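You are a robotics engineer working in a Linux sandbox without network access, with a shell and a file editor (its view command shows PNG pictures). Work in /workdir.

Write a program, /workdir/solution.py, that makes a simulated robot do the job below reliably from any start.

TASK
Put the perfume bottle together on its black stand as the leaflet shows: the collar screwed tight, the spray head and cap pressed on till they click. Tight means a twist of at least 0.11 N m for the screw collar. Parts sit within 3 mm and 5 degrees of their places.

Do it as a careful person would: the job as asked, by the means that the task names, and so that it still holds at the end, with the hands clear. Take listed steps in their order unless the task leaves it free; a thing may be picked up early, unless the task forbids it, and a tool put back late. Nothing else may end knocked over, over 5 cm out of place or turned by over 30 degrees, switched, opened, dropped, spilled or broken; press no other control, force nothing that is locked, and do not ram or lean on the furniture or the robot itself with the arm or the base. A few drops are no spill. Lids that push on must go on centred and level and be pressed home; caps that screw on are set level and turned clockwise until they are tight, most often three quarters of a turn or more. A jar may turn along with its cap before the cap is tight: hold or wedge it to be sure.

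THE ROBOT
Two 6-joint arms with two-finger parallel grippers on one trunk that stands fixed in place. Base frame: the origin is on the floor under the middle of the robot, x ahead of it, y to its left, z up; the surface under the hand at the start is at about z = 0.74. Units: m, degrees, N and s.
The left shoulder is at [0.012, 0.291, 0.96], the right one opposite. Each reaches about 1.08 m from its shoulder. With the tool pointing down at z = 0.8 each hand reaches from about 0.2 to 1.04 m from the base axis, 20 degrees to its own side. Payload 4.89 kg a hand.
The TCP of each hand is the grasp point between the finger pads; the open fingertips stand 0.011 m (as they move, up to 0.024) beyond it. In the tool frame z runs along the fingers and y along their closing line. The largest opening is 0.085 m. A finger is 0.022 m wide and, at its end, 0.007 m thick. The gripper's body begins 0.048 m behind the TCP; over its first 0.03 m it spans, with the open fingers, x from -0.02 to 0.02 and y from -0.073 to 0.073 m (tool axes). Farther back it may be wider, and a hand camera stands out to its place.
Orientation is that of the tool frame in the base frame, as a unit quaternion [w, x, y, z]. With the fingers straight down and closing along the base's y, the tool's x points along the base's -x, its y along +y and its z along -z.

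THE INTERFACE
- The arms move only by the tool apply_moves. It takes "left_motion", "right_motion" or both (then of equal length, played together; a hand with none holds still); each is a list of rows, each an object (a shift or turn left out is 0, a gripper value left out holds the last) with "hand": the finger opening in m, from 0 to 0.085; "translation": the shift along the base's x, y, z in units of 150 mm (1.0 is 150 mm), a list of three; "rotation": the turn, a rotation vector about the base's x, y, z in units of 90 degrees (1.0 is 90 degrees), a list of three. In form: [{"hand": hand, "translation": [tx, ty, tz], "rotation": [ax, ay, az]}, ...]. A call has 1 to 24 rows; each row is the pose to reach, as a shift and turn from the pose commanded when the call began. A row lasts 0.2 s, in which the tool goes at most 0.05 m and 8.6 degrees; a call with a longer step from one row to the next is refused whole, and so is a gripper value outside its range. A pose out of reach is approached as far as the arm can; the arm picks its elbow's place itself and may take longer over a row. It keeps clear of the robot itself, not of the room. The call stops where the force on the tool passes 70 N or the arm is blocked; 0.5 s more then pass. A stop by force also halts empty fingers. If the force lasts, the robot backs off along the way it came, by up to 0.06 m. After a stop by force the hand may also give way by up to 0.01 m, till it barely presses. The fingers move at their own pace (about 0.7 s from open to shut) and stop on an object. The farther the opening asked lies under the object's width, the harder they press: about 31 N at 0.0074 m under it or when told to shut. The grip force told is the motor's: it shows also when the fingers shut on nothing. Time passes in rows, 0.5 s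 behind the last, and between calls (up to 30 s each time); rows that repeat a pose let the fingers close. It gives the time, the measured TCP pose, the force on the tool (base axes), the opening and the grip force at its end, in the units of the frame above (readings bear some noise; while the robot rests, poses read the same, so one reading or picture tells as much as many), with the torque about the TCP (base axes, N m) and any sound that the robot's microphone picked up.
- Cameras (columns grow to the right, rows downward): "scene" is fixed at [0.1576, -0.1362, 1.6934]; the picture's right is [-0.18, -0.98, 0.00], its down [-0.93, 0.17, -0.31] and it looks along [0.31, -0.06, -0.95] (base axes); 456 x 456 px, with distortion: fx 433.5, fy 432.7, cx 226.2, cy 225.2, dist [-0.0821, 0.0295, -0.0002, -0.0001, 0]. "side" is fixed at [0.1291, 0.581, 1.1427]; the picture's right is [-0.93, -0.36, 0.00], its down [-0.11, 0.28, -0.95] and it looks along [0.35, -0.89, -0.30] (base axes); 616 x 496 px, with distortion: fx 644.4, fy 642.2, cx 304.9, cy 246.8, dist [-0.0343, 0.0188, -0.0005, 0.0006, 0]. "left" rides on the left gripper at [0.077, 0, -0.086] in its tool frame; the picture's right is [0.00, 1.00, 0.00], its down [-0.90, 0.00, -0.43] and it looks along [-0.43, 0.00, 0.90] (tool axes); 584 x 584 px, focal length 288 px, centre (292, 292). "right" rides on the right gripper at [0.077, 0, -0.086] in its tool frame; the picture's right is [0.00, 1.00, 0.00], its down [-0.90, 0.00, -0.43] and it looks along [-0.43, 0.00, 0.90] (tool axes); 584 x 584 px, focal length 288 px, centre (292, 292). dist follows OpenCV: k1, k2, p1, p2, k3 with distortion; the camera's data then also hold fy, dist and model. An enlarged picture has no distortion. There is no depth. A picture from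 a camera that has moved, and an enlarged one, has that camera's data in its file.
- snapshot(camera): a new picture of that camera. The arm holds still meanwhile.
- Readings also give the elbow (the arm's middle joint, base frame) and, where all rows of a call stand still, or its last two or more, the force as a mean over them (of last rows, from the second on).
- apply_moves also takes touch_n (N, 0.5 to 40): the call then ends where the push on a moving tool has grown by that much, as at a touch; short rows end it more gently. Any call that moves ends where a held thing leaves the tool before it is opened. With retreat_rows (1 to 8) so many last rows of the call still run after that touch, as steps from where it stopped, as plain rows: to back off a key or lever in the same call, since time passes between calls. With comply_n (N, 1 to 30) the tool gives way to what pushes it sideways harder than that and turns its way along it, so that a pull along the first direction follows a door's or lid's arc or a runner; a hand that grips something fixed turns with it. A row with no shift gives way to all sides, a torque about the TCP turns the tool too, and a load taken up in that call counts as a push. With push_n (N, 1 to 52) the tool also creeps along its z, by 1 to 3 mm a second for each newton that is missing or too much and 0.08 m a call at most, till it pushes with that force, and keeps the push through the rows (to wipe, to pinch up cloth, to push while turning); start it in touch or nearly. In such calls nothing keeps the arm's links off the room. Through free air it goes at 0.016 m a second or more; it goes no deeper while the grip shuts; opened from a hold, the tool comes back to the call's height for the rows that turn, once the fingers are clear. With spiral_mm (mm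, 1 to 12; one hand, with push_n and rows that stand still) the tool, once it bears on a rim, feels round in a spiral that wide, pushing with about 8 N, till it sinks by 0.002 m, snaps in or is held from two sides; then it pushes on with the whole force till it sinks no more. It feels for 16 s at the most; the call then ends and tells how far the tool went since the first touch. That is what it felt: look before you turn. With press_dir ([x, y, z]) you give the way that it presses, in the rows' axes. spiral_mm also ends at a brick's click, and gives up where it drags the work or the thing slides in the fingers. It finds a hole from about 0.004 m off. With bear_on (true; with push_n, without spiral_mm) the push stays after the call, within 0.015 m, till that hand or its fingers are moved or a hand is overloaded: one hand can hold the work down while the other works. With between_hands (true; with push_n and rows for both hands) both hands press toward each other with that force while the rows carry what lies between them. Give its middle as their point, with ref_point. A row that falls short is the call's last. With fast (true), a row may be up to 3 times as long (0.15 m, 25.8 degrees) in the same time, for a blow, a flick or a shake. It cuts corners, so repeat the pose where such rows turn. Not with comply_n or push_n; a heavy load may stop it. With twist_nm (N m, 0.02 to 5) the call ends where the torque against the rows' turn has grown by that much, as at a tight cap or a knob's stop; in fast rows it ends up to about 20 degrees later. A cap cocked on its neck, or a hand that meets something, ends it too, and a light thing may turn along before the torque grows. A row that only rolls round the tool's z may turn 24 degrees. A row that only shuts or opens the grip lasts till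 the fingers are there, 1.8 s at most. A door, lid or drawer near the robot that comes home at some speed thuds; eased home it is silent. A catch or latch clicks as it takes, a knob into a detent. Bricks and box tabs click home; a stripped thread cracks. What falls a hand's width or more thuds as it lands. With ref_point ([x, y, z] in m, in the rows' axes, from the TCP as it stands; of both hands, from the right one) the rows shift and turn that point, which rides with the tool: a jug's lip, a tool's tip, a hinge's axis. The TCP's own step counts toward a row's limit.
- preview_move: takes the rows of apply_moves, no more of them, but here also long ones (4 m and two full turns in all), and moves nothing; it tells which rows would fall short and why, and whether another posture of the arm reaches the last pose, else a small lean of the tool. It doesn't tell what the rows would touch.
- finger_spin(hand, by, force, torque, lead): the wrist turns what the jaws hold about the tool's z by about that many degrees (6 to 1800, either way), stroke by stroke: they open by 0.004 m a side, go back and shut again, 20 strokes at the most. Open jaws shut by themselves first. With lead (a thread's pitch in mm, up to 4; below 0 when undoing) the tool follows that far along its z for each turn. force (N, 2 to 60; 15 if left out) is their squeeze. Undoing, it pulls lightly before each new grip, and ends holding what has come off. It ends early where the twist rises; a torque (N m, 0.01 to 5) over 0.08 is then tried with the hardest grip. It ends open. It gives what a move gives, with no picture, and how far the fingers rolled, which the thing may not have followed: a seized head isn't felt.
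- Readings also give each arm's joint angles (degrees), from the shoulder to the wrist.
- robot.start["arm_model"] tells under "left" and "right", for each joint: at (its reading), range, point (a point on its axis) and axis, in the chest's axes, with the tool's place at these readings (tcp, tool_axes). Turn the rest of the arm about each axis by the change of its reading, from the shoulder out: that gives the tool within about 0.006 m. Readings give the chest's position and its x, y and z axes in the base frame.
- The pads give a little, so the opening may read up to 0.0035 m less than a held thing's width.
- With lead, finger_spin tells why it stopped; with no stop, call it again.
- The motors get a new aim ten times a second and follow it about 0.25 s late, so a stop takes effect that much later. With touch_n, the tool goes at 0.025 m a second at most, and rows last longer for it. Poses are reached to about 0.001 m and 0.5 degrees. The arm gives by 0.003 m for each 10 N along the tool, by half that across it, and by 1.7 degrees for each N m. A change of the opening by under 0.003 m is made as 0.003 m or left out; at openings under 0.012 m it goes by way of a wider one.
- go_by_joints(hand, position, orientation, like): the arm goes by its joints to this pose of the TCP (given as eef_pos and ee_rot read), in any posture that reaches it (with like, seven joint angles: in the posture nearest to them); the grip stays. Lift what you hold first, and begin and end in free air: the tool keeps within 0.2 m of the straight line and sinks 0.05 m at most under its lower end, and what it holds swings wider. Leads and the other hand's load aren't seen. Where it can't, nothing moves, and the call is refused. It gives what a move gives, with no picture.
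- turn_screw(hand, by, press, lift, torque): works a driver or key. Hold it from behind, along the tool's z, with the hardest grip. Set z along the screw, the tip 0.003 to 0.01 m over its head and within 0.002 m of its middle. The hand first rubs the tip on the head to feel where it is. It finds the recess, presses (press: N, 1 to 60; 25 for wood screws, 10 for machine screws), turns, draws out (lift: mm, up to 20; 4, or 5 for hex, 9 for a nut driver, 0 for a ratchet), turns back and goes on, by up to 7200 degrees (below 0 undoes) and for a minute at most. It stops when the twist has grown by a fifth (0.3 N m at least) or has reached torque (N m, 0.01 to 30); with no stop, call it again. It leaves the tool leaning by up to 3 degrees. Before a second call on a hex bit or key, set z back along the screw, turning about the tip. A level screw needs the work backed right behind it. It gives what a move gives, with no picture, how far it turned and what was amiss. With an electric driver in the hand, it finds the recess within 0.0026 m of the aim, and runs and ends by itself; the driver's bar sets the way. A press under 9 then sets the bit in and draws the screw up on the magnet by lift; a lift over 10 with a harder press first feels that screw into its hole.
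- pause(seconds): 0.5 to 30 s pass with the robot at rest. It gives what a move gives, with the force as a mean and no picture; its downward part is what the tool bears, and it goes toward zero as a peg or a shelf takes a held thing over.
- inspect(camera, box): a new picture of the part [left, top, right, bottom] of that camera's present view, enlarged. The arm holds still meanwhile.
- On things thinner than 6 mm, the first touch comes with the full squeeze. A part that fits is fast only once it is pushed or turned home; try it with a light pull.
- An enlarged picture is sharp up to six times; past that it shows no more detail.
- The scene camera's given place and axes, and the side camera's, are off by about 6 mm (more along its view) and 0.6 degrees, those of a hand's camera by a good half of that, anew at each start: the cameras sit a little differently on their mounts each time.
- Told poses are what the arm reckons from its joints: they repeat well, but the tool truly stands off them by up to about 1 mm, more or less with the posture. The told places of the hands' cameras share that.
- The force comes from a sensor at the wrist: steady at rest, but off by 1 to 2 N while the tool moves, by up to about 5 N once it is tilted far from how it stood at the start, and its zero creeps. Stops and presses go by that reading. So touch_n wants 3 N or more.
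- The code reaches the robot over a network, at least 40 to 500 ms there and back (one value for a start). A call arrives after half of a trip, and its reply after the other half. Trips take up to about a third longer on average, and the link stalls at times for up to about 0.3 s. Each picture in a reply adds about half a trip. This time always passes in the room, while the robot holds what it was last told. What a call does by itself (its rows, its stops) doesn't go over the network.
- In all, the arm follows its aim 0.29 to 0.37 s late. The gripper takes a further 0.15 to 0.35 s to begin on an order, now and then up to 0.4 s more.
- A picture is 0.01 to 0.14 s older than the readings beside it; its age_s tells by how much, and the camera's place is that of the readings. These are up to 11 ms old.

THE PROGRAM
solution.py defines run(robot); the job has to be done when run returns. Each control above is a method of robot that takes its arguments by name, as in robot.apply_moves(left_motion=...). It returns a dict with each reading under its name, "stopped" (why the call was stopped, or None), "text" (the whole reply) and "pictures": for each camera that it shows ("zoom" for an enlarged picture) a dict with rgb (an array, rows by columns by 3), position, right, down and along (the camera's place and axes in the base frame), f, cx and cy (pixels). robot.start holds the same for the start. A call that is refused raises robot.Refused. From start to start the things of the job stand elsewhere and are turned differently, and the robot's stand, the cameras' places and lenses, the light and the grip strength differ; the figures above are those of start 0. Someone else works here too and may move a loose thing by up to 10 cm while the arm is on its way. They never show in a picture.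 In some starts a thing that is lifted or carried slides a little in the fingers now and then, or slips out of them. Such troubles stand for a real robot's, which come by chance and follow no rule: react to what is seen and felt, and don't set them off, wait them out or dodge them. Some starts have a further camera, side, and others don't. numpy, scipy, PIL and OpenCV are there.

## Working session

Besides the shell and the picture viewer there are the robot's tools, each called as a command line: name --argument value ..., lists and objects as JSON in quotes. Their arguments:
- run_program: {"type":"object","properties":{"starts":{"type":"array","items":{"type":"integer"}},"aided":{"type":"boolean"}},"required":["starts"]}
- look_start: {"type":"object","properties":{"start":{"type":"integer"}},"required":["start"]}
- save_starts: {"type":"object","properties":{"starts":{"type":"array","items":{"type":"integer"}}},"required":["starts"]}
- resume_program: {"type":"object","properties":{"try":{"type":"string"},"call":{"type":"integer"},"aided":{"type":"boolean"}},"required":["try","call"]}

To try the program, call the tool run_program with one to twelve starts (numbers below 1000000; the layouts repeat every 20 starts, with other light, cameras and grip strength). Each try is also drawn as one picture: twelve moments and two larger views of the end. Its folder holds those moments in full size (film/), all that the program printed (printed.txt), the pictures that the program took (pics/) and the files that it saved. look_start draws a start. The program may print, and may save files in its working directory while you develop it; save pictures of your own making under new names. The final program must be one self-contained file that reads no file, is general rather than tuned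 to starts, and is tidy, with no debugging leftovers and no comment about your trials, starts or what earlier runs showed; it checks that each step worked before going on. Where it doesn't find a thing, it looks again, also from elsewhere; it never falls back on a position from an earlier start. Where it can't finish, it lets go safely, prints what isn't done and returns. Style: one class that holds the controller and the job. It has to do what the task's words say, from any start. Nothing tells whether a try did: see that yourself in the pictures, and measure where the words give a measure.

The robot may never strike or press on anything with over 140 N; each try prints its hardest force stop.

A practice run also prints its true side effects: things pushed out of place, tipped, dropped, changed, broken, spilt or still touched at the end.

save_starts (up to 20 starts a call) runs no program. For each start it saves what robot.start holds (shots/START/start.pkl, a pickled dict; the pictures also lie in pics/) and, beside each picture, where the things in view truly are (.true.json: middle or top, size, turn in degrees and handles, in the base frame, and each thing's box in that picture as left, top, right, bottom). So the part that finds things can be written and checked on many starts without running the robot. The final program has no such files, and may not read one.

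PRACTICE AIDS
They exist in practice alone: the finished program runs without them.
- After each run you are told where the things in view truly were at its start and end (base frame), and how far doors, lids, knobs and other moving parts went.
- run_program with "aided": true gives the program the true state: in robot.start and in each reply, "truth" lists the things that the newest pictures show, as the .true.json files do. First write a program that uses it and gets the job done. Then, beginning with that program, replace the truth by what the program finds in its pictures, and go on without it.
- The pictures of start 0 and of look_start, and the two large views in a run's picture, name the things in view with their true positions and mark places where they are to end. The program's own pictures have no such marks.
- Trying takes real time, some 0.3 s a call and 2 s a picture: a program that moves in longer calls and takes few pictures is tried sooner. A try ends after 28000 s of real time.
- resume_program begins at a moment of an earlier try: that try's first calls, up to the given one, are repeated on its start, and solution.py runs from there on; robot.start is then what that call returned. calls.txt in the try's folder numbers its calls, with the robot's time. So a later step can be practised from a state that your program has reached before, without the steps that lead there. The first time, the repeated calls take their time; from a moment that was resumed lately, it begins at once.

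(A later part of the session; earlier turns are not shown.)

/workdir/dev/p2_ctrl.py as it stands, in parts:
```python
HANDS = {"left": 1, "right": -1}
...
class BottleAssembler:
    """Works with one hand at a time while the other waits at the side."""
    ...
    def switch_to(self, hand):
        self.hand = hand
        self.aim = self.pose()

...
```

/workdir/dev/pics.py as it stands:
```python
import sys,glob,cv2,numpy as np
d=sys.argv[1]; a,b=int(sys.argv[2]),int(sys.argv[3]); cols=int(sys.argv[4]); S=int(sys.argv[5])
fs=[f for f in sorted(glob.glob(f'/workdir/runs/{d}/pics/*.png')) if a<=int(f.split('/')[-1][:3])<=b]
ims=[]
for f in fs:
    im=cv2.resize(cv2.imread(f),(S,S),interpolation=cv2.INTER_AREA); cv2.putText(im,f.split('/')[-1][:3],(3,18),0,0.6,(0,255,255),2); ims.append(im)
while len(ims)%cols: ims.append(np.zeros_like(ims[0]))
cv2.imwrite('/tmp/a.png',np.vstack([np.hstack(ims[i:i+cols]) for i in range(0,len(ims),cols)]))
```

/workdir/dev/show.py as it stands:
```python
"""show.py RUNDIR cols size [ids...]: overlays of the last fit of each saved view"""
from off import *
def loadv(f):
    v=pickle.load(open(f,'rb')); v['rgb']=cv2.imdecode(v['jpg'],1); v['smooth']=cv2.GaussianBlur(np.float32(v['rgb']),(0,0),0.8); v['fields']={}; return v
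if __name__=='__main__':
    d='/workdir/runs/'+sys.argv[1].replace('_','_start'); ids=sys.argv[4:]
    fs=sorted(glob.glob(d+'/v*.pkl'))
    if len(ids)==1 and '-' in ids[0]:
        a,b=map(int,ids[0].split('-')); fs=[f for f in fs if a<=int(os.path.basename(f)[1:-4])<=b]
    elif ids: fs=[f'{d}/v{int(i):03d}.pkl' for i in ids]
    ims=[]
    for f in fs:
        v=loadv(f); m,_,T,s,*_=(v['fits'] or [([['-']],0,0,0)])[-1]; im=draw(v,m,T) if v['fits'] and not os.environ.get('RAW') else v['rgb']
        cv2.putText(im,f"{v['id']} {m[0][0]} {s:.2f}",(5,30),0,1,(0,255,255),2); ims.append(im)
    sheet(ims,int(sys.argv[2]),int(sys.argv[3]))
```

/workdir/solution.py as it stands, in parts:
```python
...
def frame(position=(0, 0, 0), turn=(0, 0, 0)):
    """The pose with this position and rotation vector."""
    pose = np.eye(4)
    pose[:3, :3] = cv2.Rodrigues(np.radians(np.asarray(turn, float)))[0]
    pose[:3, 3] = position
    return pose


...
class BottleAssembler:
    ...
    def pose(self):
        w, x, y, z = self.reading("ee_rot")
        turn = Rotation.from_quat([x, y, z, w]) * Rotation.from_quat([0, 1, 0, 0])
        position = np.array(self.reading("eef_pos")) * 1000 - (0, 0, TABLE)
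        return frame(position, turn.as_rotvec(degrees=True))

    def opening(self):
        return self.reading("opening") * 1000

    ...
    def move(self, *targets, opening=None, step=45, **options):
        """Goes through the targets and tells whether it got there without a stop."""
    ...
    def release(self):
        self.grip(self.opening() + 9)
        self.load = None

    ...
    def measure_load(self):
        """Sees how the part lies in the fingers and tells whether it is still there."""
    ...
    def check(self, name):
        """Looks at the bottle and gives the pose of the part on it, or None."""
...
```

View /tmp/a.png

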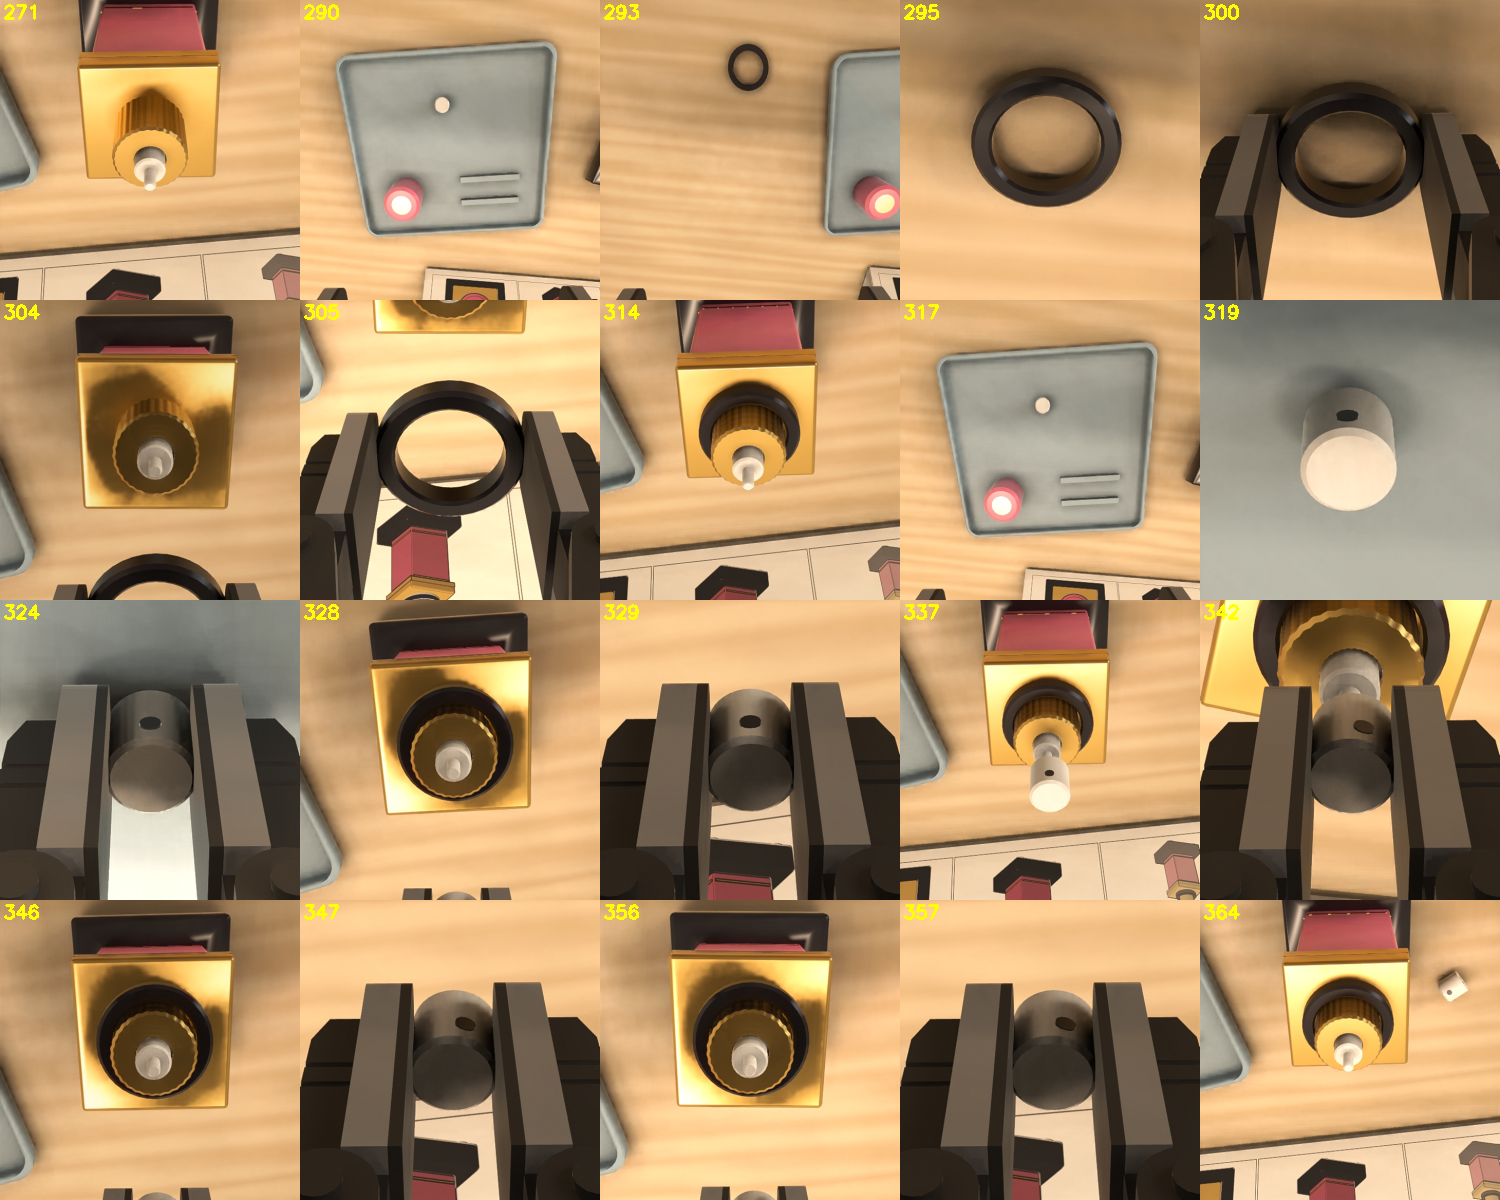

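```bash
cd /workdir/dev && cp ../solution.py final_029.py && ./mk dev
```

```text
1365 ../solution.py
```

run_program --starts '[101]' --aided true

```text
start 101: the program ran to its end; ended at 616 s after 292 calls; force stops 0; side effects: none; picture: runs/030_start101/film.png
truly, at the start (base frame, m): perfume stand middle [0.528, -0.147, 0.75], turned -102.0 degrees; glass flask middle [0.522, 0.105, 0.788], turned -82.0 degrees; lacquer sleeve middle [0.599, 0.117, 0.774], turned -82.0 degrees; square shoulder plate middle [0.562, -0.285, 0.756], turned -87.0 degrees; neck seal middle [0.536, 0.011, 0.752], turned -82.0 degrees; pump with its dip tube middle [0.613, 0.023, 0.801], turned -82.0 degrees; neck band middle [0.453, -0.497, 0.743], turned -150.0 degrees; screw collar middle [0.479, -0.278, 0.754], turned -87.0 degrees; spray head middle [0.482, -0.332, 0.75], turned -87.0 degrees; round perfume cap middle [0.566, -0.371, 0.764], turned -87.0 degrees; bottle tray middle [0.566, 0.066, 0.787], turned -82.0 degrees; perfume leaflet middle [0.775, -0.156, 0.873], turned -96.0 degrees; trim tray middle [0.524, -0.325, 0.747], turned -87.0 degrees
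truly, at the end (base frame, m): perfume stand middle [0.528, -0.147, 0.75], turned -106.0 degrees; glass flask middle [0.529, -0.147, 0.792], turned -106.0 degrees; lacquer sleeve middle [0.529, -0.147, 0.79], turned -106.0 degrees; square shoulder plate middle [0.529, -0.147, 0.822], turned -106.0 degrees; neck seal middle [0.529, -0.147, 0.836], turned -110.0 degrees; pump with its dip tube middle [0.529, -0.147, 0.809], turned -116.0 degrees; neck band middle [0.529, -0.147, 0.831], turned -169.0 degrees; screw collar middle [0.529, -0.147, 0.837], turned -112.0 degrees; spray head middle [0.529, -0.146, 0.859], turned -105.0 degrees; round perfume cap middle [0.529, -0.147, 0.855], turned -105.0 degrees; blue lead middle [0.605, -0.752, 0.742]; trim tray middle [0.524, -0.325, 0.747], turned -87.0 degrees; bottle tray middle [0.566, 0.066, 0.787], turned -82.0 degrees; blue plug middle [0.712, -0.724, 0.745], turned -94.0 degrees; lit mirror middle [0.836, -0.738, 0.845], turned -94.0 degrees
calls 292 built 9
```

```bash
cd /workdir/dev && cat ds.py | head -40; cat mkres.py; cat ../runs/029_start101/pics/337_zoom.json; grep -n "head" ../runs/030_start101/log.txt | tail -30 | cut -c1-200; python pics.py 029_start101 420 600 6 260
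```

```text
from show import *
import re
def samples(runs=('018',)):
    for r in runs:
      for d in sorted(glob.glob(f'/workdir/runs/{r}_start*')):
        s=d.split('start')[1]
        if r=='018' and s=='15': continue
        ids=sorted(int(os.path.basename(f)[1:-4]) for f in glob.glob(d+'/v*.pkl'))
        for l in open(d+'/log.txt'):
            w=l.split()
            if l.startswith('OVER'): o=int(w[2])
            if l.startswith('EXAM'):
                if (r,s,w[1]) in (('018','1','cap'),('018','1','plate')): continue
                t=eval(l[l.index('('):]); e=[i for i in ids if o<i<=int(w[2])]
                yield s,w[1],t,f'{d}/v{o:03d}.pkl',[f'{d}/v{i:03d}.pkl' for i in e]
"""mkres.py RUN CALL [extra]: harness that restores the program's state from the views saved up to that call"""
from show import *
import base64
d='/workdir/runs/'+sys.argv[1].replace('_','_start'); n=int(sys.argv[2]); S={'mount':{}}
for l in open(d+'/log.txt'):
    w=l.split()
    if len(w)>2 and w[1]=='inspect' and int(w[0][1:])<=n:
        v=pickle.load(open(f'{d}/v{int(w[0][1:]):03d}.pkl','rb')); S['mount'][w[2]]=inv(v['hand'])@v['camera']; S['hand']=w[2]
th=v['things']; part=v['part']; order=list(SEAT); built=order[:order.index(part)]
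S.update(middle=v['middle'],built=built,stand=dict(th)['stand'],trays=dict(zip(('left','right'),[p for m,p in th if m=='tray'])),
  fixtures={m:p for m,p in th if m in('leaflet','holder','ring','rails')},waiting={m:p for m,p in th if m in SEAT and m not in built})
S['middle']=sum(t[:3,3] for t in S['trays'].values())/2
open('/tmp/h.py','w').write(f'''
import base64 as _b
def _dassemble(self):
    self.__dict__.update(_pk.loads(_b.b64decode({base64.b64encode(pickle.dumps(S))!r}))); self.switch_to(self.hand); _G['job']=self; _G['part']={part!r}
    _f=self.fetch; first=[1]
    def fetch(name,near):
        if first: first.pop(); near=self.pose()[:3,3]
        return _f(name,near)
    self.fetch=fetch
    {sys.argv[3] if len(sys.argv)>3 else ''}
    self.place({part!r}); self.built.append({part!r})
BottleAssembler.assemble=_dassemble
_init=BottleAssembler.__init__
def _dinit(self,robot):
    robot.start.update(robot.pause(seconds=0.5)); robot.start['pictures']={{h:robot.snapshot(camera=h)['pictures'][h] for h in HANDS}}; _init(self,robot)
BottleAssembler.__init__=_dinit
''')
os.system('./mk dev /tmp/h.py')
t=[l for l in open(d+'/log.txt') if l.startswith(f'#{n} ')]; print(t[0][:80])
C=[l.strip() for l in open(d+'/calls.txt')]; k=0
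for c in C:
    if c[0].isdigit() and 'preview' not in c:
        k+=1
        if k==n: print('resume at',c[:80])
{"position": [0.4252, -0.1221, 0.991], "right": [0.2264, 0.974, 0.0002], "down": [0.8778, -0.2041, 0.4335], "along": [0.4223, -0.0979, -0.9011], "f": 929.2, "cx": 285.5, "cy": 116.2, "age_s": 0.03}559:>> find head [482.67 -332.35 4. ] [-0. 0. 0.] true (482, -332, 4, 17, -87, 0)
564:>> take head True 
566: match head 1 0.83 [482.64 -332.21 3.62] [-0.1 0.3 2.7]
567: fit head 1 0.81 [482.41 -332.22 3.99] [-0.1 0.2 2.7]
568:>> measure_load right True head [-0.69 0.06 -25.61] [0. 0.2 -0. ]
570:TRUE head(482,-332,14,27,-87,0)
571:>> pick head True 
573:TRUE head(482,-332,140,153,-87,0)
575:TRUE head(559,-156,138,151,-106,0)
579: match head 1 0.83 [559.46 -155.32 137.87] [0.3 0. -16.2]
580: fit head 1 0.82 [559.28 -155.27 138.13] [0.3 0. -16.2]
581:>> measure_load right True head [-0.62 0.06 -25.67] [0. 0.1 -0. ]
584:TRUE head(529,-147,129,142,-106,0)
586:TRUE head(529,-146,119,132,-106,0)
587:GAP head -0.5 [0.6 -0.4]
589:TRUE head(529,-147,118,131,-106,0)
590:GAP head -0.9 [0.6 -0.5]
591:>> put head None 
593:TRUE head(529,-146,120,134,-106,4)
599: match head 9 0.67 [528.45 -146.76 120.86] [-0.9 -1.4 -16. ]
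600:>> check head [528.45 -146.76 120.86] [-0.9 -1.4 -16. ] rise 7.7 off [0.3 0.3] true (529, -146, 120, 134, -106, 4)
601:>> place head [528.45 -146.76 120.86] [-0.9 -1.4 -16. ] 
605:TRUE head(529,-146,119,132,-106,0)
607:TRUE head(529,-146,117,131,-106,2)
609:TRUE head(529,-146,112,126,-106,3)
611:TRUE head(529,-147,113,126,-106,1)
612:CLICK head True 25
617: match head 9 0.76 [528.17 -146.56 113.61] [-0.5 -0.2 -15.9]
618:>> check head [528.17 -146.56 113.61] [-0.5 -0.2 -15.9] rise 0.4 off [-0.3 0.3] true (529, -147, 113, 126, -106, 1)
619:>> press head None 
```

View /tmp/a.png

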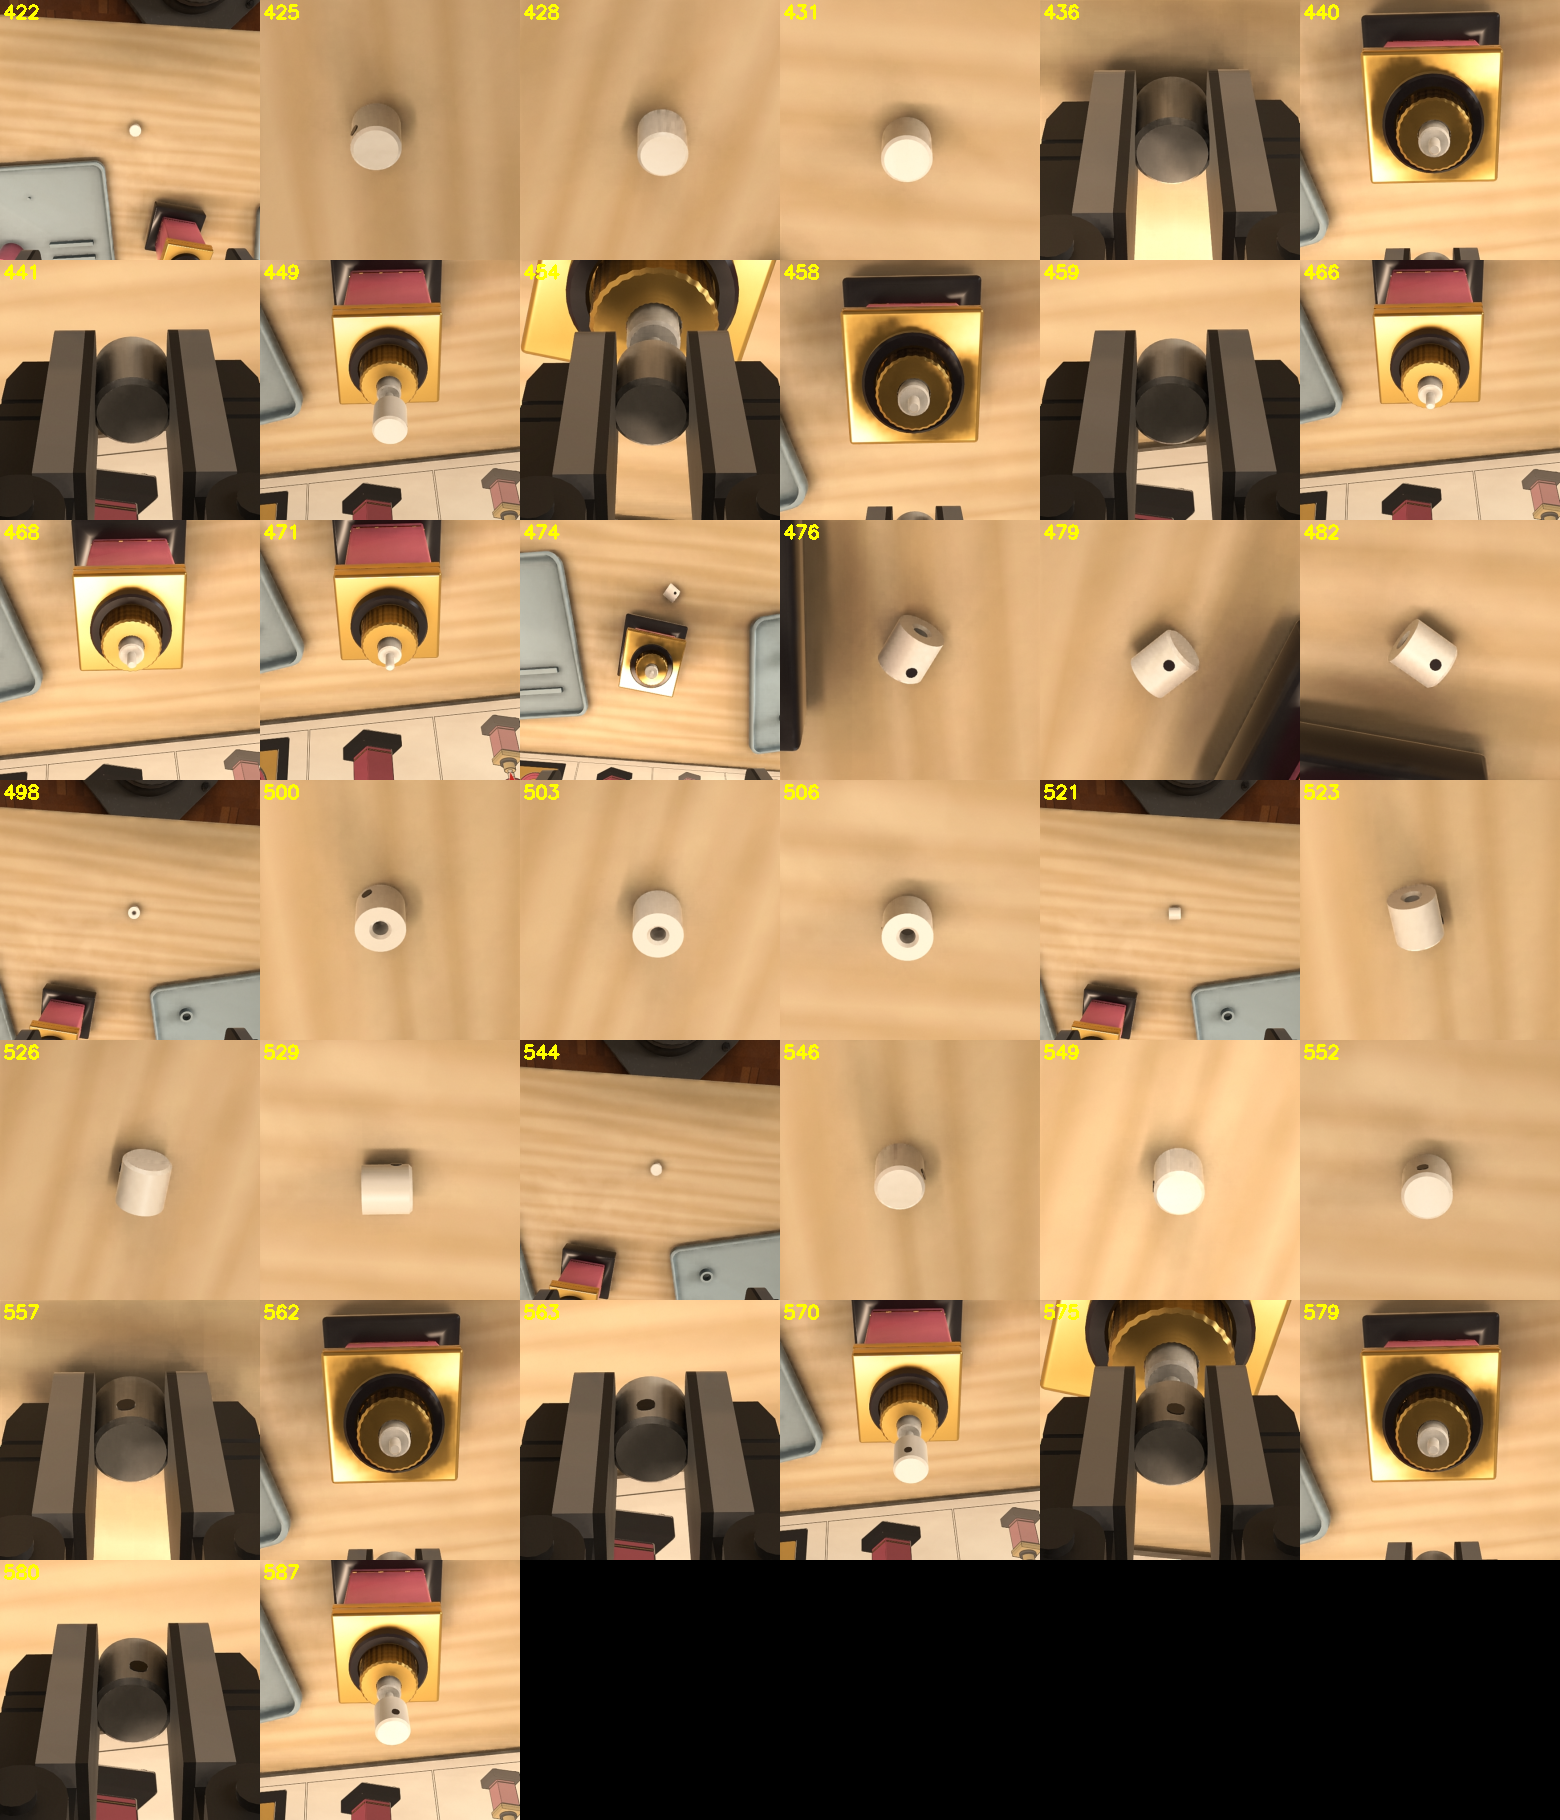

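```bash
cd /workdir/runs && for d in 0{12,13,14,15,16,17,19,20,21,22,23,24,30}_start*; do [ -f $d/log.txt ] && grep -q "CLICK head" $d/log.txt && echo $d $(grep "GAP head" $d/log.txt | tail -2 | awk '{print $3}') '|' $(grep ">> check head \[" $d/log.txt | sed 's/.*rise \([-0-9.]*\).*, \([0-9]*\))/\1\/\2/') $(grep "CLICK" $d/log.txt | awk '{print $2,$4}') '|' $(grep ">> check cap \[" $d/log.txt | sed 's/.*rise \([-0-9.]*\).*, \([0-9]*\))/\1\/\2/'); done; sed -n 582,620p 030_start101/log.txt | cut -c1-230
```

```text
015_start0 -0.0 -0.1 | 8.1/2 7.2/6 0.2/0 head cap | 1.2/0 0.2/0
015_start10 0.2 -0.7 | 6.1/0 0.9/0 head cap | 1.6/0 -0.1/0
015_start11 -0.2 -0.6 | 6.1/0 0.6/4 head cap | 1.4/0 0.1/0
015_start5 -0.1 -1.5 | 5.1/1 0.5/0 head cap | 1.1/0 0.1/0
015_start6 -0.5 -0.9 | 5.7/0 0.5/0 head cap | 1.1/0 -0.1/0
015_start7 -0.7 -1.1 | 5.8/0 0.2/2 head cap | 0.8/0 0.1/0
015_start8 0.1 -0.4 | 6.9/0 0.8/0 head cap | 1.5/0 0.2/0
015_start9 -0.4 -0.8 | 5.8/0 0.5/1 head cap | 1.5/0 0.3/0
016_start12 0.1 -1.0 | 5.6/0 0.6/1 head 15 cap 15 | 1.4/0 -0.2/0
016_start13 -0.3 -0.9 | 5.5/0 0.4/0 head 25 cap 15 | 1.4/0 0.1/0
016_start14 -0.6 -2.0 | 4.2/0 0.1/1 head 15 cap 25 | 1.4/0 0.3/0
019_start12 -0.8 -3.0 | 4.1/0 0.8/1 head 15 cap 15 | 1.3/0 0.0/0
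019_start16 -0.4 -0.8 | 6.6/0 1.0/1 head 35 cap 15 | 1.4/0 0.1/0
019_start17 -0.4 -1.5 | 4.5/1 -0.0/0 head 25 cap 25 | 1.5/0 0.2/0
019_start18 -0.0 -1.4 | 5.7/0 0.9/1 head 25 cap 15 | 1.5/0 0.5/0
019_start19 -1.0 -2.2 | 4.9/0 0.5/0 head 25 cap 25 | 1.6/0 0.2/0
019_start3 -0.3 -0.7 | 6.2/0 0.9/1 head 35 cap 25 | 1.8/0 0.6/0
030_start101 -0.5 -0.9 | 7.7/4 0.4/1 head 25 cap 25 | 1.3/0 0.2/0
 fit pump 8 0.72 [528.65 -146.35 18.3 ] [0. -0. -16.1]
#245 ap r n3 t520.0 [529.1 -146.9 154.6] [0.3 -0.2 -16.2] F [0.4, 0.3, 0.4] Mz -0.03 o 12.8 35  
TRUE head(529,-147,129,142,-106,0)
#246 ap r n7 t522.4 [529.8 -147. 144.4] [0.2 -0.1 -16.2] F [-0.7, 0.9, 1.7] Mz -0.01 o 12.8 34 touch_n=6 stopped in row 7 (right hand): TOUCH
TRUE head(529,-146,119,132,-106,0)
GAP head -0.5 [0.6 -0.4]
#247 ap r n9 t525.1 [529.8 -147.1 144. ] [-0.1 -0.1 -16.2] F [-0.9, -0.1, 7.3] Mz -0.01 o 12.8 35 push_n=8 
TRUE head(529,-147,118,131,-106,0)
GAP head -0.9 [0.6 -0.5]
>> put head None 
#248 ap r n1 t526.9 [529.7 -147.2 144. ] [-0.2 -0. -16.2] F [-0.1, 0.0, 0.4] Mz -0.01 o 22.0 0  
TRUE head(529,-146,120,134,-106,4)
#249 ap r n3 t528.4 [529.6 -147.8 165.5] [-0.2 -0. -16.2] F [-0.7, 0.2, 0.4] Mz -0.03 o 22.0 0  
#250 ap r n3 t529.9 [500.2 -138.3 166.2] [0.2 0.3 -16.2] F [-0.5, 0.3, 0.9] Mz -0.03 o 85.2 0  
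#251 inspect right 
 match stand 8 0.57 [528.09 -147.1 -0. ] [-0. -0. -15.9]
 match stand 9 0.62 [528.13 -147.07 -0. ] [-0. -0. -16.]
 match head 9 0.67 [528.45 -146.76 120.86] [-0.9 -1.4 -16. ]
>> check head [528.45 -146.76 120.86] [-0.9 -1.4 -16. ] rise 7.7 off [0.3 0.3] true (529, -146, 120, 134, -106, 4)
>> place head [528.45 -146.76 120.86] [-0.9 -1.4 -16. ] 
#252 ap r n2 t534.8 [528. -146.7 169.3] [-0.1 0.1 -16.1] F [-1.5, -0.3, 0.4] Mz -0.04 o 0.0 20  
#253 ap r n1 t535.9 [527.8 -146.6 169.4] [-0.1 -0. -16.1] F [-1.3, -0.5, 0.5] Mz -0.03 o 0.0 27  
#254 ap r n11 t539.1 [528. -146.4 156.3] [-0.1 -0. -16.1] F [-0.9, 0.5, 1.4] Mz -0.01 o 0.0 25 touch_n=4 stopped in row 11 (right hand): TOUCH
TRUE head(529,-146,119,132,-106,0)
#255 ap r n6 t541.2 [528.5 -146.6 153.9] [-0.1 -0.2 -16.1] F [-1.9, -0.9, 12.0] Mz -0.02 o 0.0 25 push_n=15 
TRUE head(529,-146,117,131,-106,2)
#256 ap r n6 t543.4 [528.8 -146.2 149.3] [-0.1 -0.4 -16.1] F [-3.3, -3.2, 23.9] Mz -0.02 o 0.0 24 push_n=25 heard: snap
TRUE head(529,-146,112,126,-106,3)
#257 ap r n7 t545.7 [527.6 -146.3 165. ] [-0.1 -0. -16.1] F [-0.2, -0.1, 0.7] Mz -0.04 o 0.0 26  
TRUE head(529,-147,113,126,-106,1)
CLICK head True 25
#258 ap r n3 t547.3 [498.8 -138.9 163.3] [-0.1 -0.1 -16.1] F [0.5, 0.6, 0.7] Mz -0.02 o 85.2 0  
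#259 inspect right 
 match stand 8 0.56 [528.44 -146.86 -0. ] [-0. -0. -15.9]
 match stand 9 0.6 [528.44 -146.86 -0. ] [-0. -0. -15.9]
 match head 9 0.76 [528.17 -146.56 113.61] [-0.5 -0.2 -15.9]
>> check head [528.17 -146.56 113.61] [-0.5 -0.2 -15.9] rise 0.4 off [-0.3 0.3] true (529, -147, 113, 126, -106, 1)
>> press head None 
#260 ap r n3 t552.1 [499.1 -139.2 217.8] [-0.1 -0.1 -16.1] F [-0.2, -0.3, 0.0] Mz -0.02 o 85.2 0  
```

```bash
cd /workdir/dev && grep -n "GAP head" -B3 -A3 ../runs/019_start16/log.txt ../runs/019_start3/log.txt ../runs/015_start0/log.txt | cut -c1-220; grep -n "CLICK head" -B14 ../runs/019_start16/log.txt | cut -c1-200; python mkres.py 030_101 245; grep -n "measure_load right True head" ../runs/019_start16/log.txt ../runs/019_start3/log.txt
```

```text
../runs/019_start16/log.txt-559-TRUE head(483,48,129,142,-81,0)
../runs/019_start16/log.txt-560-#240 ap r n7 t465.4 [483.8 47.9 144.6] [0.1 -0. 9.1] F [0.6, 0.2, 1.0] Mz -0.02 o 12.8 44 touch_n=6 stopped in row 7 (right hand): TOUCH
../runs/019_start16/log.txt-561-TRUE head(484,48,119,132,-81,0)
../runs/019_start16/log.txt:562:GAP head -0.4 [0.5 0.3]
../runs/019_start16/log.txt-563-#241 ap r n9 t468.0 [484.3 47.4 144.2] [0.3 -0. 9.3] F [0.1, 0.2, 9.2] Mz 0.0 o 12.8 44 push_n=8 
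../runs/019_start16/log.txt-564-TRUE head(484,48,118,132,-81,0)
../runs/019_start16/log.txt:565:GAP head -0.8 [1. -0.2]
../runs/019_start16/log.txt-566->> put head None 
../runs/019_start16/log.txt-567-#242 ap r n1 t469.8 [484.3 47.4 144.2] [0.4 0.1 9.2] F [0.6, 0.2, 0.0] Mz -0.01 o 21.6 0  
../runs/019_start16/log.txt-568-TRUE head(484,48,119,132,-81,0)
--
../runs/019_start3/log.txt-755-TRUE head(501,-77,128,141,-97,0)
../runs/019_start3/log.txt-756-#358 ap r n7 t1044.3 [501. -76.5 144.8] [-0.1 -0.2 -6.9] F [1.1, -0.8, 2.0] Mz 0.0 o 12.8 30 touch_n=6 stopped in row 7 (right hand): TOUCH
../runs/019_start3/log.txt-757-TRUE head(502,-76,119,132,-97,0)
../runs/019_start3/log.txt:758:GAP head -0.3 [0.3 0.1]
../runs/019_start3/log.txt-759-#359 ap r n9 t1047.3 [501.3 -76.5 144.4] [-0.1 -0.4 -7. ] F [0.3, 0.6, 7.2] Mz 0.03 o 12.8 30 push_n=8 
../runs/019_start3/log.txt-760-TRUE head(502,-76,118,132,-97,1)
../runs/019_start3/log.txt:761:GAP head -0.7 [0.6 0.1]
../runs/019_start3/log.txt-762->> put head None 
../runs/019_start3/log.txt-763-#360 ap r n1 t1049.4 [501.3 -76.5 144.4] [-0.2 -0.2 -7. ] F [0.5, 0.3, 0.6] Mz 0.02 o 22.1 0  
../runs/019_start3/log.txt-764-TRUE head(502,-76,118,132,-97,0)
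--
../runs/015_start0/log.txt-562-TRUE head(501,-117,128,141,-112,0)
../runs/015_start0/log.txt-563-#245 ap r n7 t450.0 [501.5 -117.2 144.9] [-0.2 -0.2 -22.8] F [-0.2, -0.3, 0.2] Mz 0.01 o 12.7 32 touch_n=6 stopped in row 7 (right hand): TOUCH
../runs/015_start0/log.txt-564-TRUE head(502,-117,119,132,-112,0)
../runs/015_start0/log.txt:565:GAP head -0.6 [0.5 0.2]
../runs/015_start0/log.txt-566-#246 ap r n9 t452.5 [501.7 -116.9 144.6] [-0.3 -0.6 -22.5] F [-2.1, -0.7, 9.1] Mz 0.03 o 12.7 31 push_n=8 
../runs/015_start0/log.txt-567-TRUE head(502,-117,118,132,-112,1)
../runs/015_start0/log.txt:568:GAP head -0.9 [0.7 0.5]
../runs/015_start0/log.txt-569->> put head None 
../runs/015_start0/log.txt-570-#247 ap r n1 t454.3 [501.7 -117. 144.6] [-0.3 -0.5 -22.5] F [-0.1, -0.2, 0.3] Mz 0.02 o 22.0 0  
../runs/015_start0/log.txt-571-TRUE head(502,-117,121,134,-112,2)
--
../runs/015_start0/log.txt-603-TRUE head(501,-117,127,140,-123,1)
../runs/015_start0/log.txt-604-#262 ap r n7 t475.4 [500.7 -117. 145.2] [-0.2 -2.2 -22.8] F [0.1, 0.3, 0.3] Mz 0.02 o 12.7 30 touch_n=6 stopped in row 7 (right hand): TOUCH
../runs/015_start0/log.txt-605-TRUE head(502,-117,119,132,-123,1)
../runs/015_start0/log.txt:606:GAP head -0.0 [0.3 0.2]
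../runs/015_start0/log.txt-607-#263 ap r n9 t478.0 [501.1 -117. 145.1] [0.1 -2.4 -22.6] F [-1.3, -0.1, 7.4] Mz 0.02 o 12.7 31 push_n=8 
../runs/015_start0/log.txt:608:GAP head -0.1 [0.7 0.2]
../runs/015_start0/log.txt-609->> put head None 
../runs/015_start0/log.txt-610-#264 ap r n1 t479.6 [500.9 -117.1 145.1] [0. -2.4 -22.6] F [-0.4, -0.1, -0.1] Mz 0.02 o 22.0 0  
../runs/015_start0/log.txt-611-TRUE head(501,-117,120,135,-123,6)
574- match head 9 0.8 [483.04 47.56 119.83] [-0.1 0. 9.3]
575->> check head [483.04 47.56 119.83] [-0.1 0. 9.3] rise 6.6 off [-0.2 0.1] true (484, 48, 119, 132, -81, 0)
576->> place head [483.04 47.56 119.83] [-0.1 0. 9.3] 
577-#246 ap r n2 t477.9 [483.6 47.6 168.2] [-0. -0.2 9.3] F [0.6, 0.3, 0.4] Mz 0.01 o 0.0 32  
578-#247 ap r n1 t478.9 [483.6 47.6 168.2] [-0. -0.2 9.3] F [0.4, 0.5, 0.2] Mz 0.0 o 0.0 32  
579-#248 ap r n11 t482.0 [483.4 47.8 155.6] [-0. -0.1 9.3] F [0.8, -0.2, 0.8] Mz -0.01 o 0.0 34 touch_n=4 stopped in row 11 (right hand): TOUCH
580-#249 ap r n6 t483.9 [483.7 47.9 155.2] [0.1 -0.2 9.3] F [-0.6, 0.0, 15.7] Mz 0.0 o 0.0 34 push_n=15 
581-TRUE head(484,48,118,132,-81,1)
582-#250 ap r n6 t485.9 [483.6 48. 153. ] [0.1 -0.4 9.3] F [-1.7, -1.4, 24.3] Mz 0.01 o 0.0 34 push_n=25 
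583-TRUE head(484,48,116,130,-81,2)
584-#251 ap r n6 t487.9 [483.9 48.2 149.2] [0.2 -0.5 9.3] F [-4.2, -2.9, 34.6] Mz 0.01 o 0.0 34 push_n=35 heard: snap
585-TRUE head(485,48,112,126,-81,3)
586-#252 ap r n7 t490.1 [483.4 47.6 161.6] [-0. -0.2 9.3] F [0.6, 0.4, 0.2] Mz -0.01 o 0.0 32  
587-TRUE head(484,48,113,126,-81,1)
588:CLICK head True 35
1381 ../solution.py
#245 ap r n3 t520.0 [529.1 -146.9 154.6] [0.3 -0.2 -16.2] F [0.4, 0.3, 0.4] Mz -
resume at 245 520.0 s apply_moves
../runs/019_start16/log.txt:543:>> measure_load right True head [0.17 0.13 -25.75] [-0.1 -0. 0. ]
../runs/019_start16/log.txt:556:>> measure_load right True head [0.22 0.12 -25.82] [-0.1 -0.1 0. ]
../runs/019_start3/log.txt:739:>> measure_load right True head [0.13 0.06 -25.99] [0.1 0.2 -0. ]
../runs/019_start3/log.txt:752:>> measure_load right True head [0.08 0.07 -25.86] [0.1 0.1 -0. ]
```

```bash
cd /workdir/dev && cat > /tmp/x.py <<'EOF'

def _exp(self):
    self.load=('head',frame((0,0,-25.7))); self.load_width=self.opening()
    self.measure_load()
    for force in (8,15,20,25,30,35,45):
        self.move(*[self.aim]*5,push_n=force)
        self.measure_load()
        if self.clicked or self.pose()[2,3]<133: break
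    self.release(); self.check('head')
EOF
python mkres.py 030_101 246 'return _exp(self)' && cat /tmp/x.py >> ../solution.py
```

```text
1381 ../solution.py
#246 ap r n7 t522.4 [529.8 -147. 144.4] [0.2 -0.1 -16.2] F [-0.7, 0.9, 1.7] Mz -
resume at 246 522.4 s apply_moves
```

resume_program --try "030_start101" --call 246 --aided true

```text
start 101: the program ran to its end; ended at 552 s after 19 calls; force stops 0; side effects: none; picture: runs/031_start101/film.png
truly, at the start (base frame, m): perfume stand middle [0.528, -0.147, 0.75], turned -102.0 degrees; glass flask middle [0.522, 0.105, 0.788], turned -82.0 degrees; lacquer sleeve middle [0.599, 0.117, 0.774], turned -82.0 degrees; square shoulder plate middle [0.562, -0.285, 0.756], turned -87.0 degrees; neck seal middle [0.536, 0.011, 0.752], turned -82.0 degrees; pump with its dip tube middle [0.613, 0.023, 0.801], turned -82.0 degrees; neck band middle [0.453, -0.497, 0.743], turned -150.0 degrees; screw collar middle [0.479, -0.278, 0.754], turned -87.0 degrees; spray head middle [0.482, -0.332, 0.75], turned -87.0 degrees; round perfume cap middle [0.566, -0.371, 0.764], turned -87.0 degrees; bottle tray middle [0.566, 0.066, 0.787], turned -82.0 degrees; perfume leaflet middle [0.775, -0.156, 0.873], turned -96.0 degrees; trim tray middle [0.524, -0.325, 0.747], turned -87.0 degrees
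truly, at the end (base frame, m): perfume stand middle [0.528, -0.147, 0.75], turned -106.0 degrees; glass flask middle [0.529, -0.147, 0.792], turned -106.0 degrees; lacquer sleeve middle [0.529, -0.147, 0.79], turned -106.0 degrees; square shoulder plate middle [0.529, -0.147, 0.822], turned -106.0 degrees; neck seal middle [0.529, -0.147, 0.836], turned -110.0 degrees; pump with its dip tube middle [0.529, -0.147, 0.809], turned -117.0 degrees; neck band middle [0.529, -0.147, 0.831], turned -169.0 degrees; screw collar middle [0.529, -0.147, 0.837], turned -112.0 degrees; spray head middle [0.529, -0.147, 0.86], turned -106.0 degrees; round perfume cap middle [0.566, -0.371, 0.764], turned -87.0 degrees; blue lead middle [0.605, -0.752, 0.742]; trim tray middle [0.524, -0.325, 0.747], turned -87.0 degrees; bottle tray middle [0.566, 0.066, 0.787], turned -82.0 degrees; blue plug middle [0.712, -0.724, 0.745], turned -94.0 degrees; lit mirror middle [0.836, -0.738, 0.845], turned -94.0 degrees
calls 16 built 7
```

```bash
cd /workdir/runs && grep -v "^ match\|^ fit" $(ls -d 031*)/log.txt | cut -c1-200
```

```text
TRUE stand(528,-147,0,20,-106,0) flask(528,-147,8,97,-107,0) sleeve(529,-147,20,80,-106,0) plate(528,-147,76,87,-106,0) seal(529,-147,91,102,-111,0) pump(528,-147,18,120,-117,0) band(529,-147,87,94,-1
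#1 inspect right 
>> measure_load right True head [-0.59 0.06 -25.73] [0. 0.2 -0. ]
#2 ap r n6 t527.4 [529.8 -146.7 144. ] [0.1 -0.2 -16.2] F [-1.5, 0.7, 7.9] Mz -0.02 o 12.8 35 push_n=8 
#3 inspect right 
>> measure_load right True head [-0.6 0.06 -25.74] [0. 0.2 -0. ]
#4 ap r n6 t530.1 [529.7 -146.9 143.7] [0.3 -0.3 -16.2] F [-1.8, 0.5, 14.0] Mz -0.02 o 12.8 35 push_n=15 
TRUE head(529,-147,118,131,-106,0)
#5 inspect right 
>> measure_load right True head [-0.6 0.06 -25.74] [0. 0.2 -0. ]
#6 ap r n6 t532.8 [530. -146.8 143.7] [0.3 -0.4 -16.1] F [-2.2, 0.4, 19.2] Mz -0.01 o 12.8 35 push_n=20 
#7 inspect right 
>> measure_load right True head [-0.6 0.06 -25.73] [0. 0.3 -0. ]
#8 ap r n6 t535.6 [529.8 -147. 138.9] [0.2 -0.3 -16.1] F [-4.6, -2.5, 23.9] Mz -0.02 o 12.8 35 push_n=25 heard: snap
TRUE head(529,-147,113,127,-106,0)
#9 inspect right 
>> measure_load right True head [-0.56 0.07 -25.6 ] [0. 0.6 -0. ]
#10 ap r n1 t537.9 [530.7 -146.4 139.1] [0.2 -0.1 -16.2] F [-1.4, -0.3, 0.8] Mz -0.03 o 22.0 0  
TRUE head(529,-147,114,127,-106,0)
#11 ap r n3 t539.5 [529.7 -147. 163.3] [0.2 -0.1 -16.1] F [-0.8, 0.7, 0.7] Mz -0.02 o 22.0 0  
#12 ap r n3 t541.8 [499.1 -138.1 163.1] [0. -0.1 -16.2] F [-0.2, -0.1, 0.7] Mz -0.02 o 85.2 0  
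#13 inspect right 
>> check head [528.26 -146.73 114.4 ] [0.3 0.1 -16. ] rise 1.2 off [-0.2 0.2] true (529, -147, 114, 127, -106, 0)
#14 ap r n1 t546.4 [499.1 -138.1 163.1] [0. -0.1 -16.2] F [-0.3, -0.2, 0.3] Mz -0.02 o 85.2 0  
#15 ap r n4 t548.1 [499.4 -137.9 250.4] [0. -0.1 -16.2] F [-0.7, 0.2, 0.4] Mz -0.03 o 85.2 0  
#16 ap r n12 t551.5 [495.2 -570.2 250.2] [-0.1 0.3 0. ] F [-0.6, 0.4, 0.7] Mz -0.03 o 85.2 0  
Not done: head, cap.
```

```bash
cd /workdir/dev && cat > /tmp/h.py <<'EOF'

def _exp(self):
    self.switch_to('right'); _G['job']=self; _G['part']='head'
    for force in (8,15,20,25,30,35,40,45,52):
        self.move(*[self.aim]*5,push_n=force)
        if self.pose()[2,3]<132: break
    self.release()
BottleAssembler.assemble=_exp
_init=BottleAssembler.__init__
def _dinit(self,robot):
    robot.start.update(robot.pause(seconds=0.5)); robot.start['pictures']={h:robot.snapshot(camera=h)['pictures'][h] for h in HANDS}; _init(self,robot)
BottleAssembler.__init__=_dinit
EOF
./mk dev /tmp/h.py; grep -n "1044.3" ../runs/019_start3/calls.txt
```

```text
1377 ../solution.py
358:358 1044.3 s apply_moves
```

resume_program --try "019_start3" --call 358 --aided true

```text
start 3: the program ran to its end; ended at 1064 s after 11 calls; force stops 0; side effects: none; picture: runs/032_start3/film.png
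truly, at the start (base frame, m): perfume stand middle [0.501, -0.076, 0.75], turned -96.0 degrees; glass flask middle [0.421, 0.177, 0.788], turned -88.0 degrees; lacquer sleeve middle [0.499, 0.179, 0.774], turned -88.0 degrees; square shoulder plate middle [0.526, -0.238, 0.756], turned -83.0 degrees; neck seal middle [0.423, 0.082, 0.752], turned -88.0 degrees; pump with its dip tube middle [0.501, 0.084, 0.801], turned -88.0 degrees; neck band middle [0.439, -0.351, 0.747], turned 2.0 degrees; screw collar middle [0.443, -0.236, 0.754], turned -83.0 degrees; spray head middle [0.45, -0.291, 0.75], turned -83.0 degrees; round perfume cap middle [0.537, -0.323, 0.764], turned -83.0 degrees; perfume leaflet middle [0.695, -0.004, 0.873], turned -90.0 degrees; bottle tray middle [0.46, 0.133, 0.787], turned -88.0 degrees; trim tray middle [0.491, -0.281, 0.747], turned -83.0 degrees
truly, at the end (base frame, m): perfume stand middle [0.502, -0.076, 0.75], turned -97.0 degrees; glass flask middle [0.502, -0.076, 0.792], turned -97.0 degrees; lacquer sleeve middle [0.502, -0.076, 0.79], turned -97.0 degrees; square shoulder plate middle [0.502, -0.076, 0.822], turned -97.0 degrees; neck seal middle [0.502, -0.076, 0.836], turned -99.0 degrees; pump with its dip tube middle [0.502, -0.076, 0.809], turned -104.0 degrees; neck band middle [0.502, -0.076, 0.831], turned -159.0 degrees; screw collar middle [0.502, -0.076, 0.837], turned -101.0 degrees; spray head middle [0.503, -0.076, 0.862], turned -97.0 degrees; round perfume cap middle [0.537, -0.323, 0.764], turned -83.0 degrees; perfume leaflet middle [0.695, -0.004, 0.873], turned -90.0 degrees; trim tray middle [0.491, -0.281, 0.747], turned -83.0 degrees; bottle tray middle [0.46, 0.133, 0.787], turned -88.0 degrees
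calls 8 built 0
```

```bash
cd /workdir/runs && grep -v "^ match\|^ fit" $(ls -d 032*)/log.txt | cut -c1-260
```

```text
TRUE stand(502,-76,0,20,-97,0) flask(502,-76,8,97,-98,0) sleeve(502,-76,20,80,-97,0) plate(501,-76,76,87,-97,0) seal(502,-76,91,102,-100,0) pump(501,-76,18,120,-105,0) band(502,-76,87,94,-159,0) collar(502,-76,88,107,-102,0) head(502,-76,119,132,-97,0) cap(537
#1 ap r n6 t1049.3 [501.4 -76.3 144.7] [-0.1 -0.2 -6.9] F [-0.3, -1.3, 8.7] Mz 0.0 o 12.8 29 push_n=8 
#2 ap r n6 t1051.5 [501.3 -76.3 144.2] [0. -0.3 -6.9] F [0.4, -0.7, 13.8] Mz 0.0 o 12.8 30 push_n=15 
TRUE head(502,-76,118,131,-97,1)
#3 ap r n6 t1053.8 [501.5 -76.2 144.2] [0.1 -0.3 -6.9] F [-0.5, -1.4, 19.7] Mz 0.0 o 12.8 30 push_n=20 
#4 ap r n6 t1056.0 [501.7 -76.1 142. ] [-0.1 -0.4 -7.2] F [-2.1, -1.4, 24.0] Mz 0.02 o 12.8 30 push_n=25 
TRUE head(502,-76,116,129,-97,1)
#5 ap r n6 t1058.3 [502.5 -76.2 135.8] [0. -0.5 -7.3] F [0.4, 0.1, 22.1] Mz 0.02 o 12.8 30 push_n=30 
TRUE head(503,-76,115,130,-97,8)
#6 ap r n6 t1060.6 [502.6 -75.8 130.4] [-0.1 -0.6 -7.3] F [-1.5, -3.9, 35.0] Mz 0.05 o 12.8 30 push_n=35 
TRUE head(503,-76,115,130,-97,9)
#7 ap r n1 t1062.7 [502.6 -75.9 130.4] [-0.1 -0.6 -7.2] F [1.3, 0.0, 0.6] Mz 0.01 o 21.8 0  
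#8 ap r n1 t1064.3 [502.6 -75.9 130.5] [-0.1 -0.6 -7.2] F [1.3, 0.2, 0.7] Mz 0.01 o 30.7 0  
Not done: flask, sleeve, plate, seal, pump, collar, band, head, cap.
```

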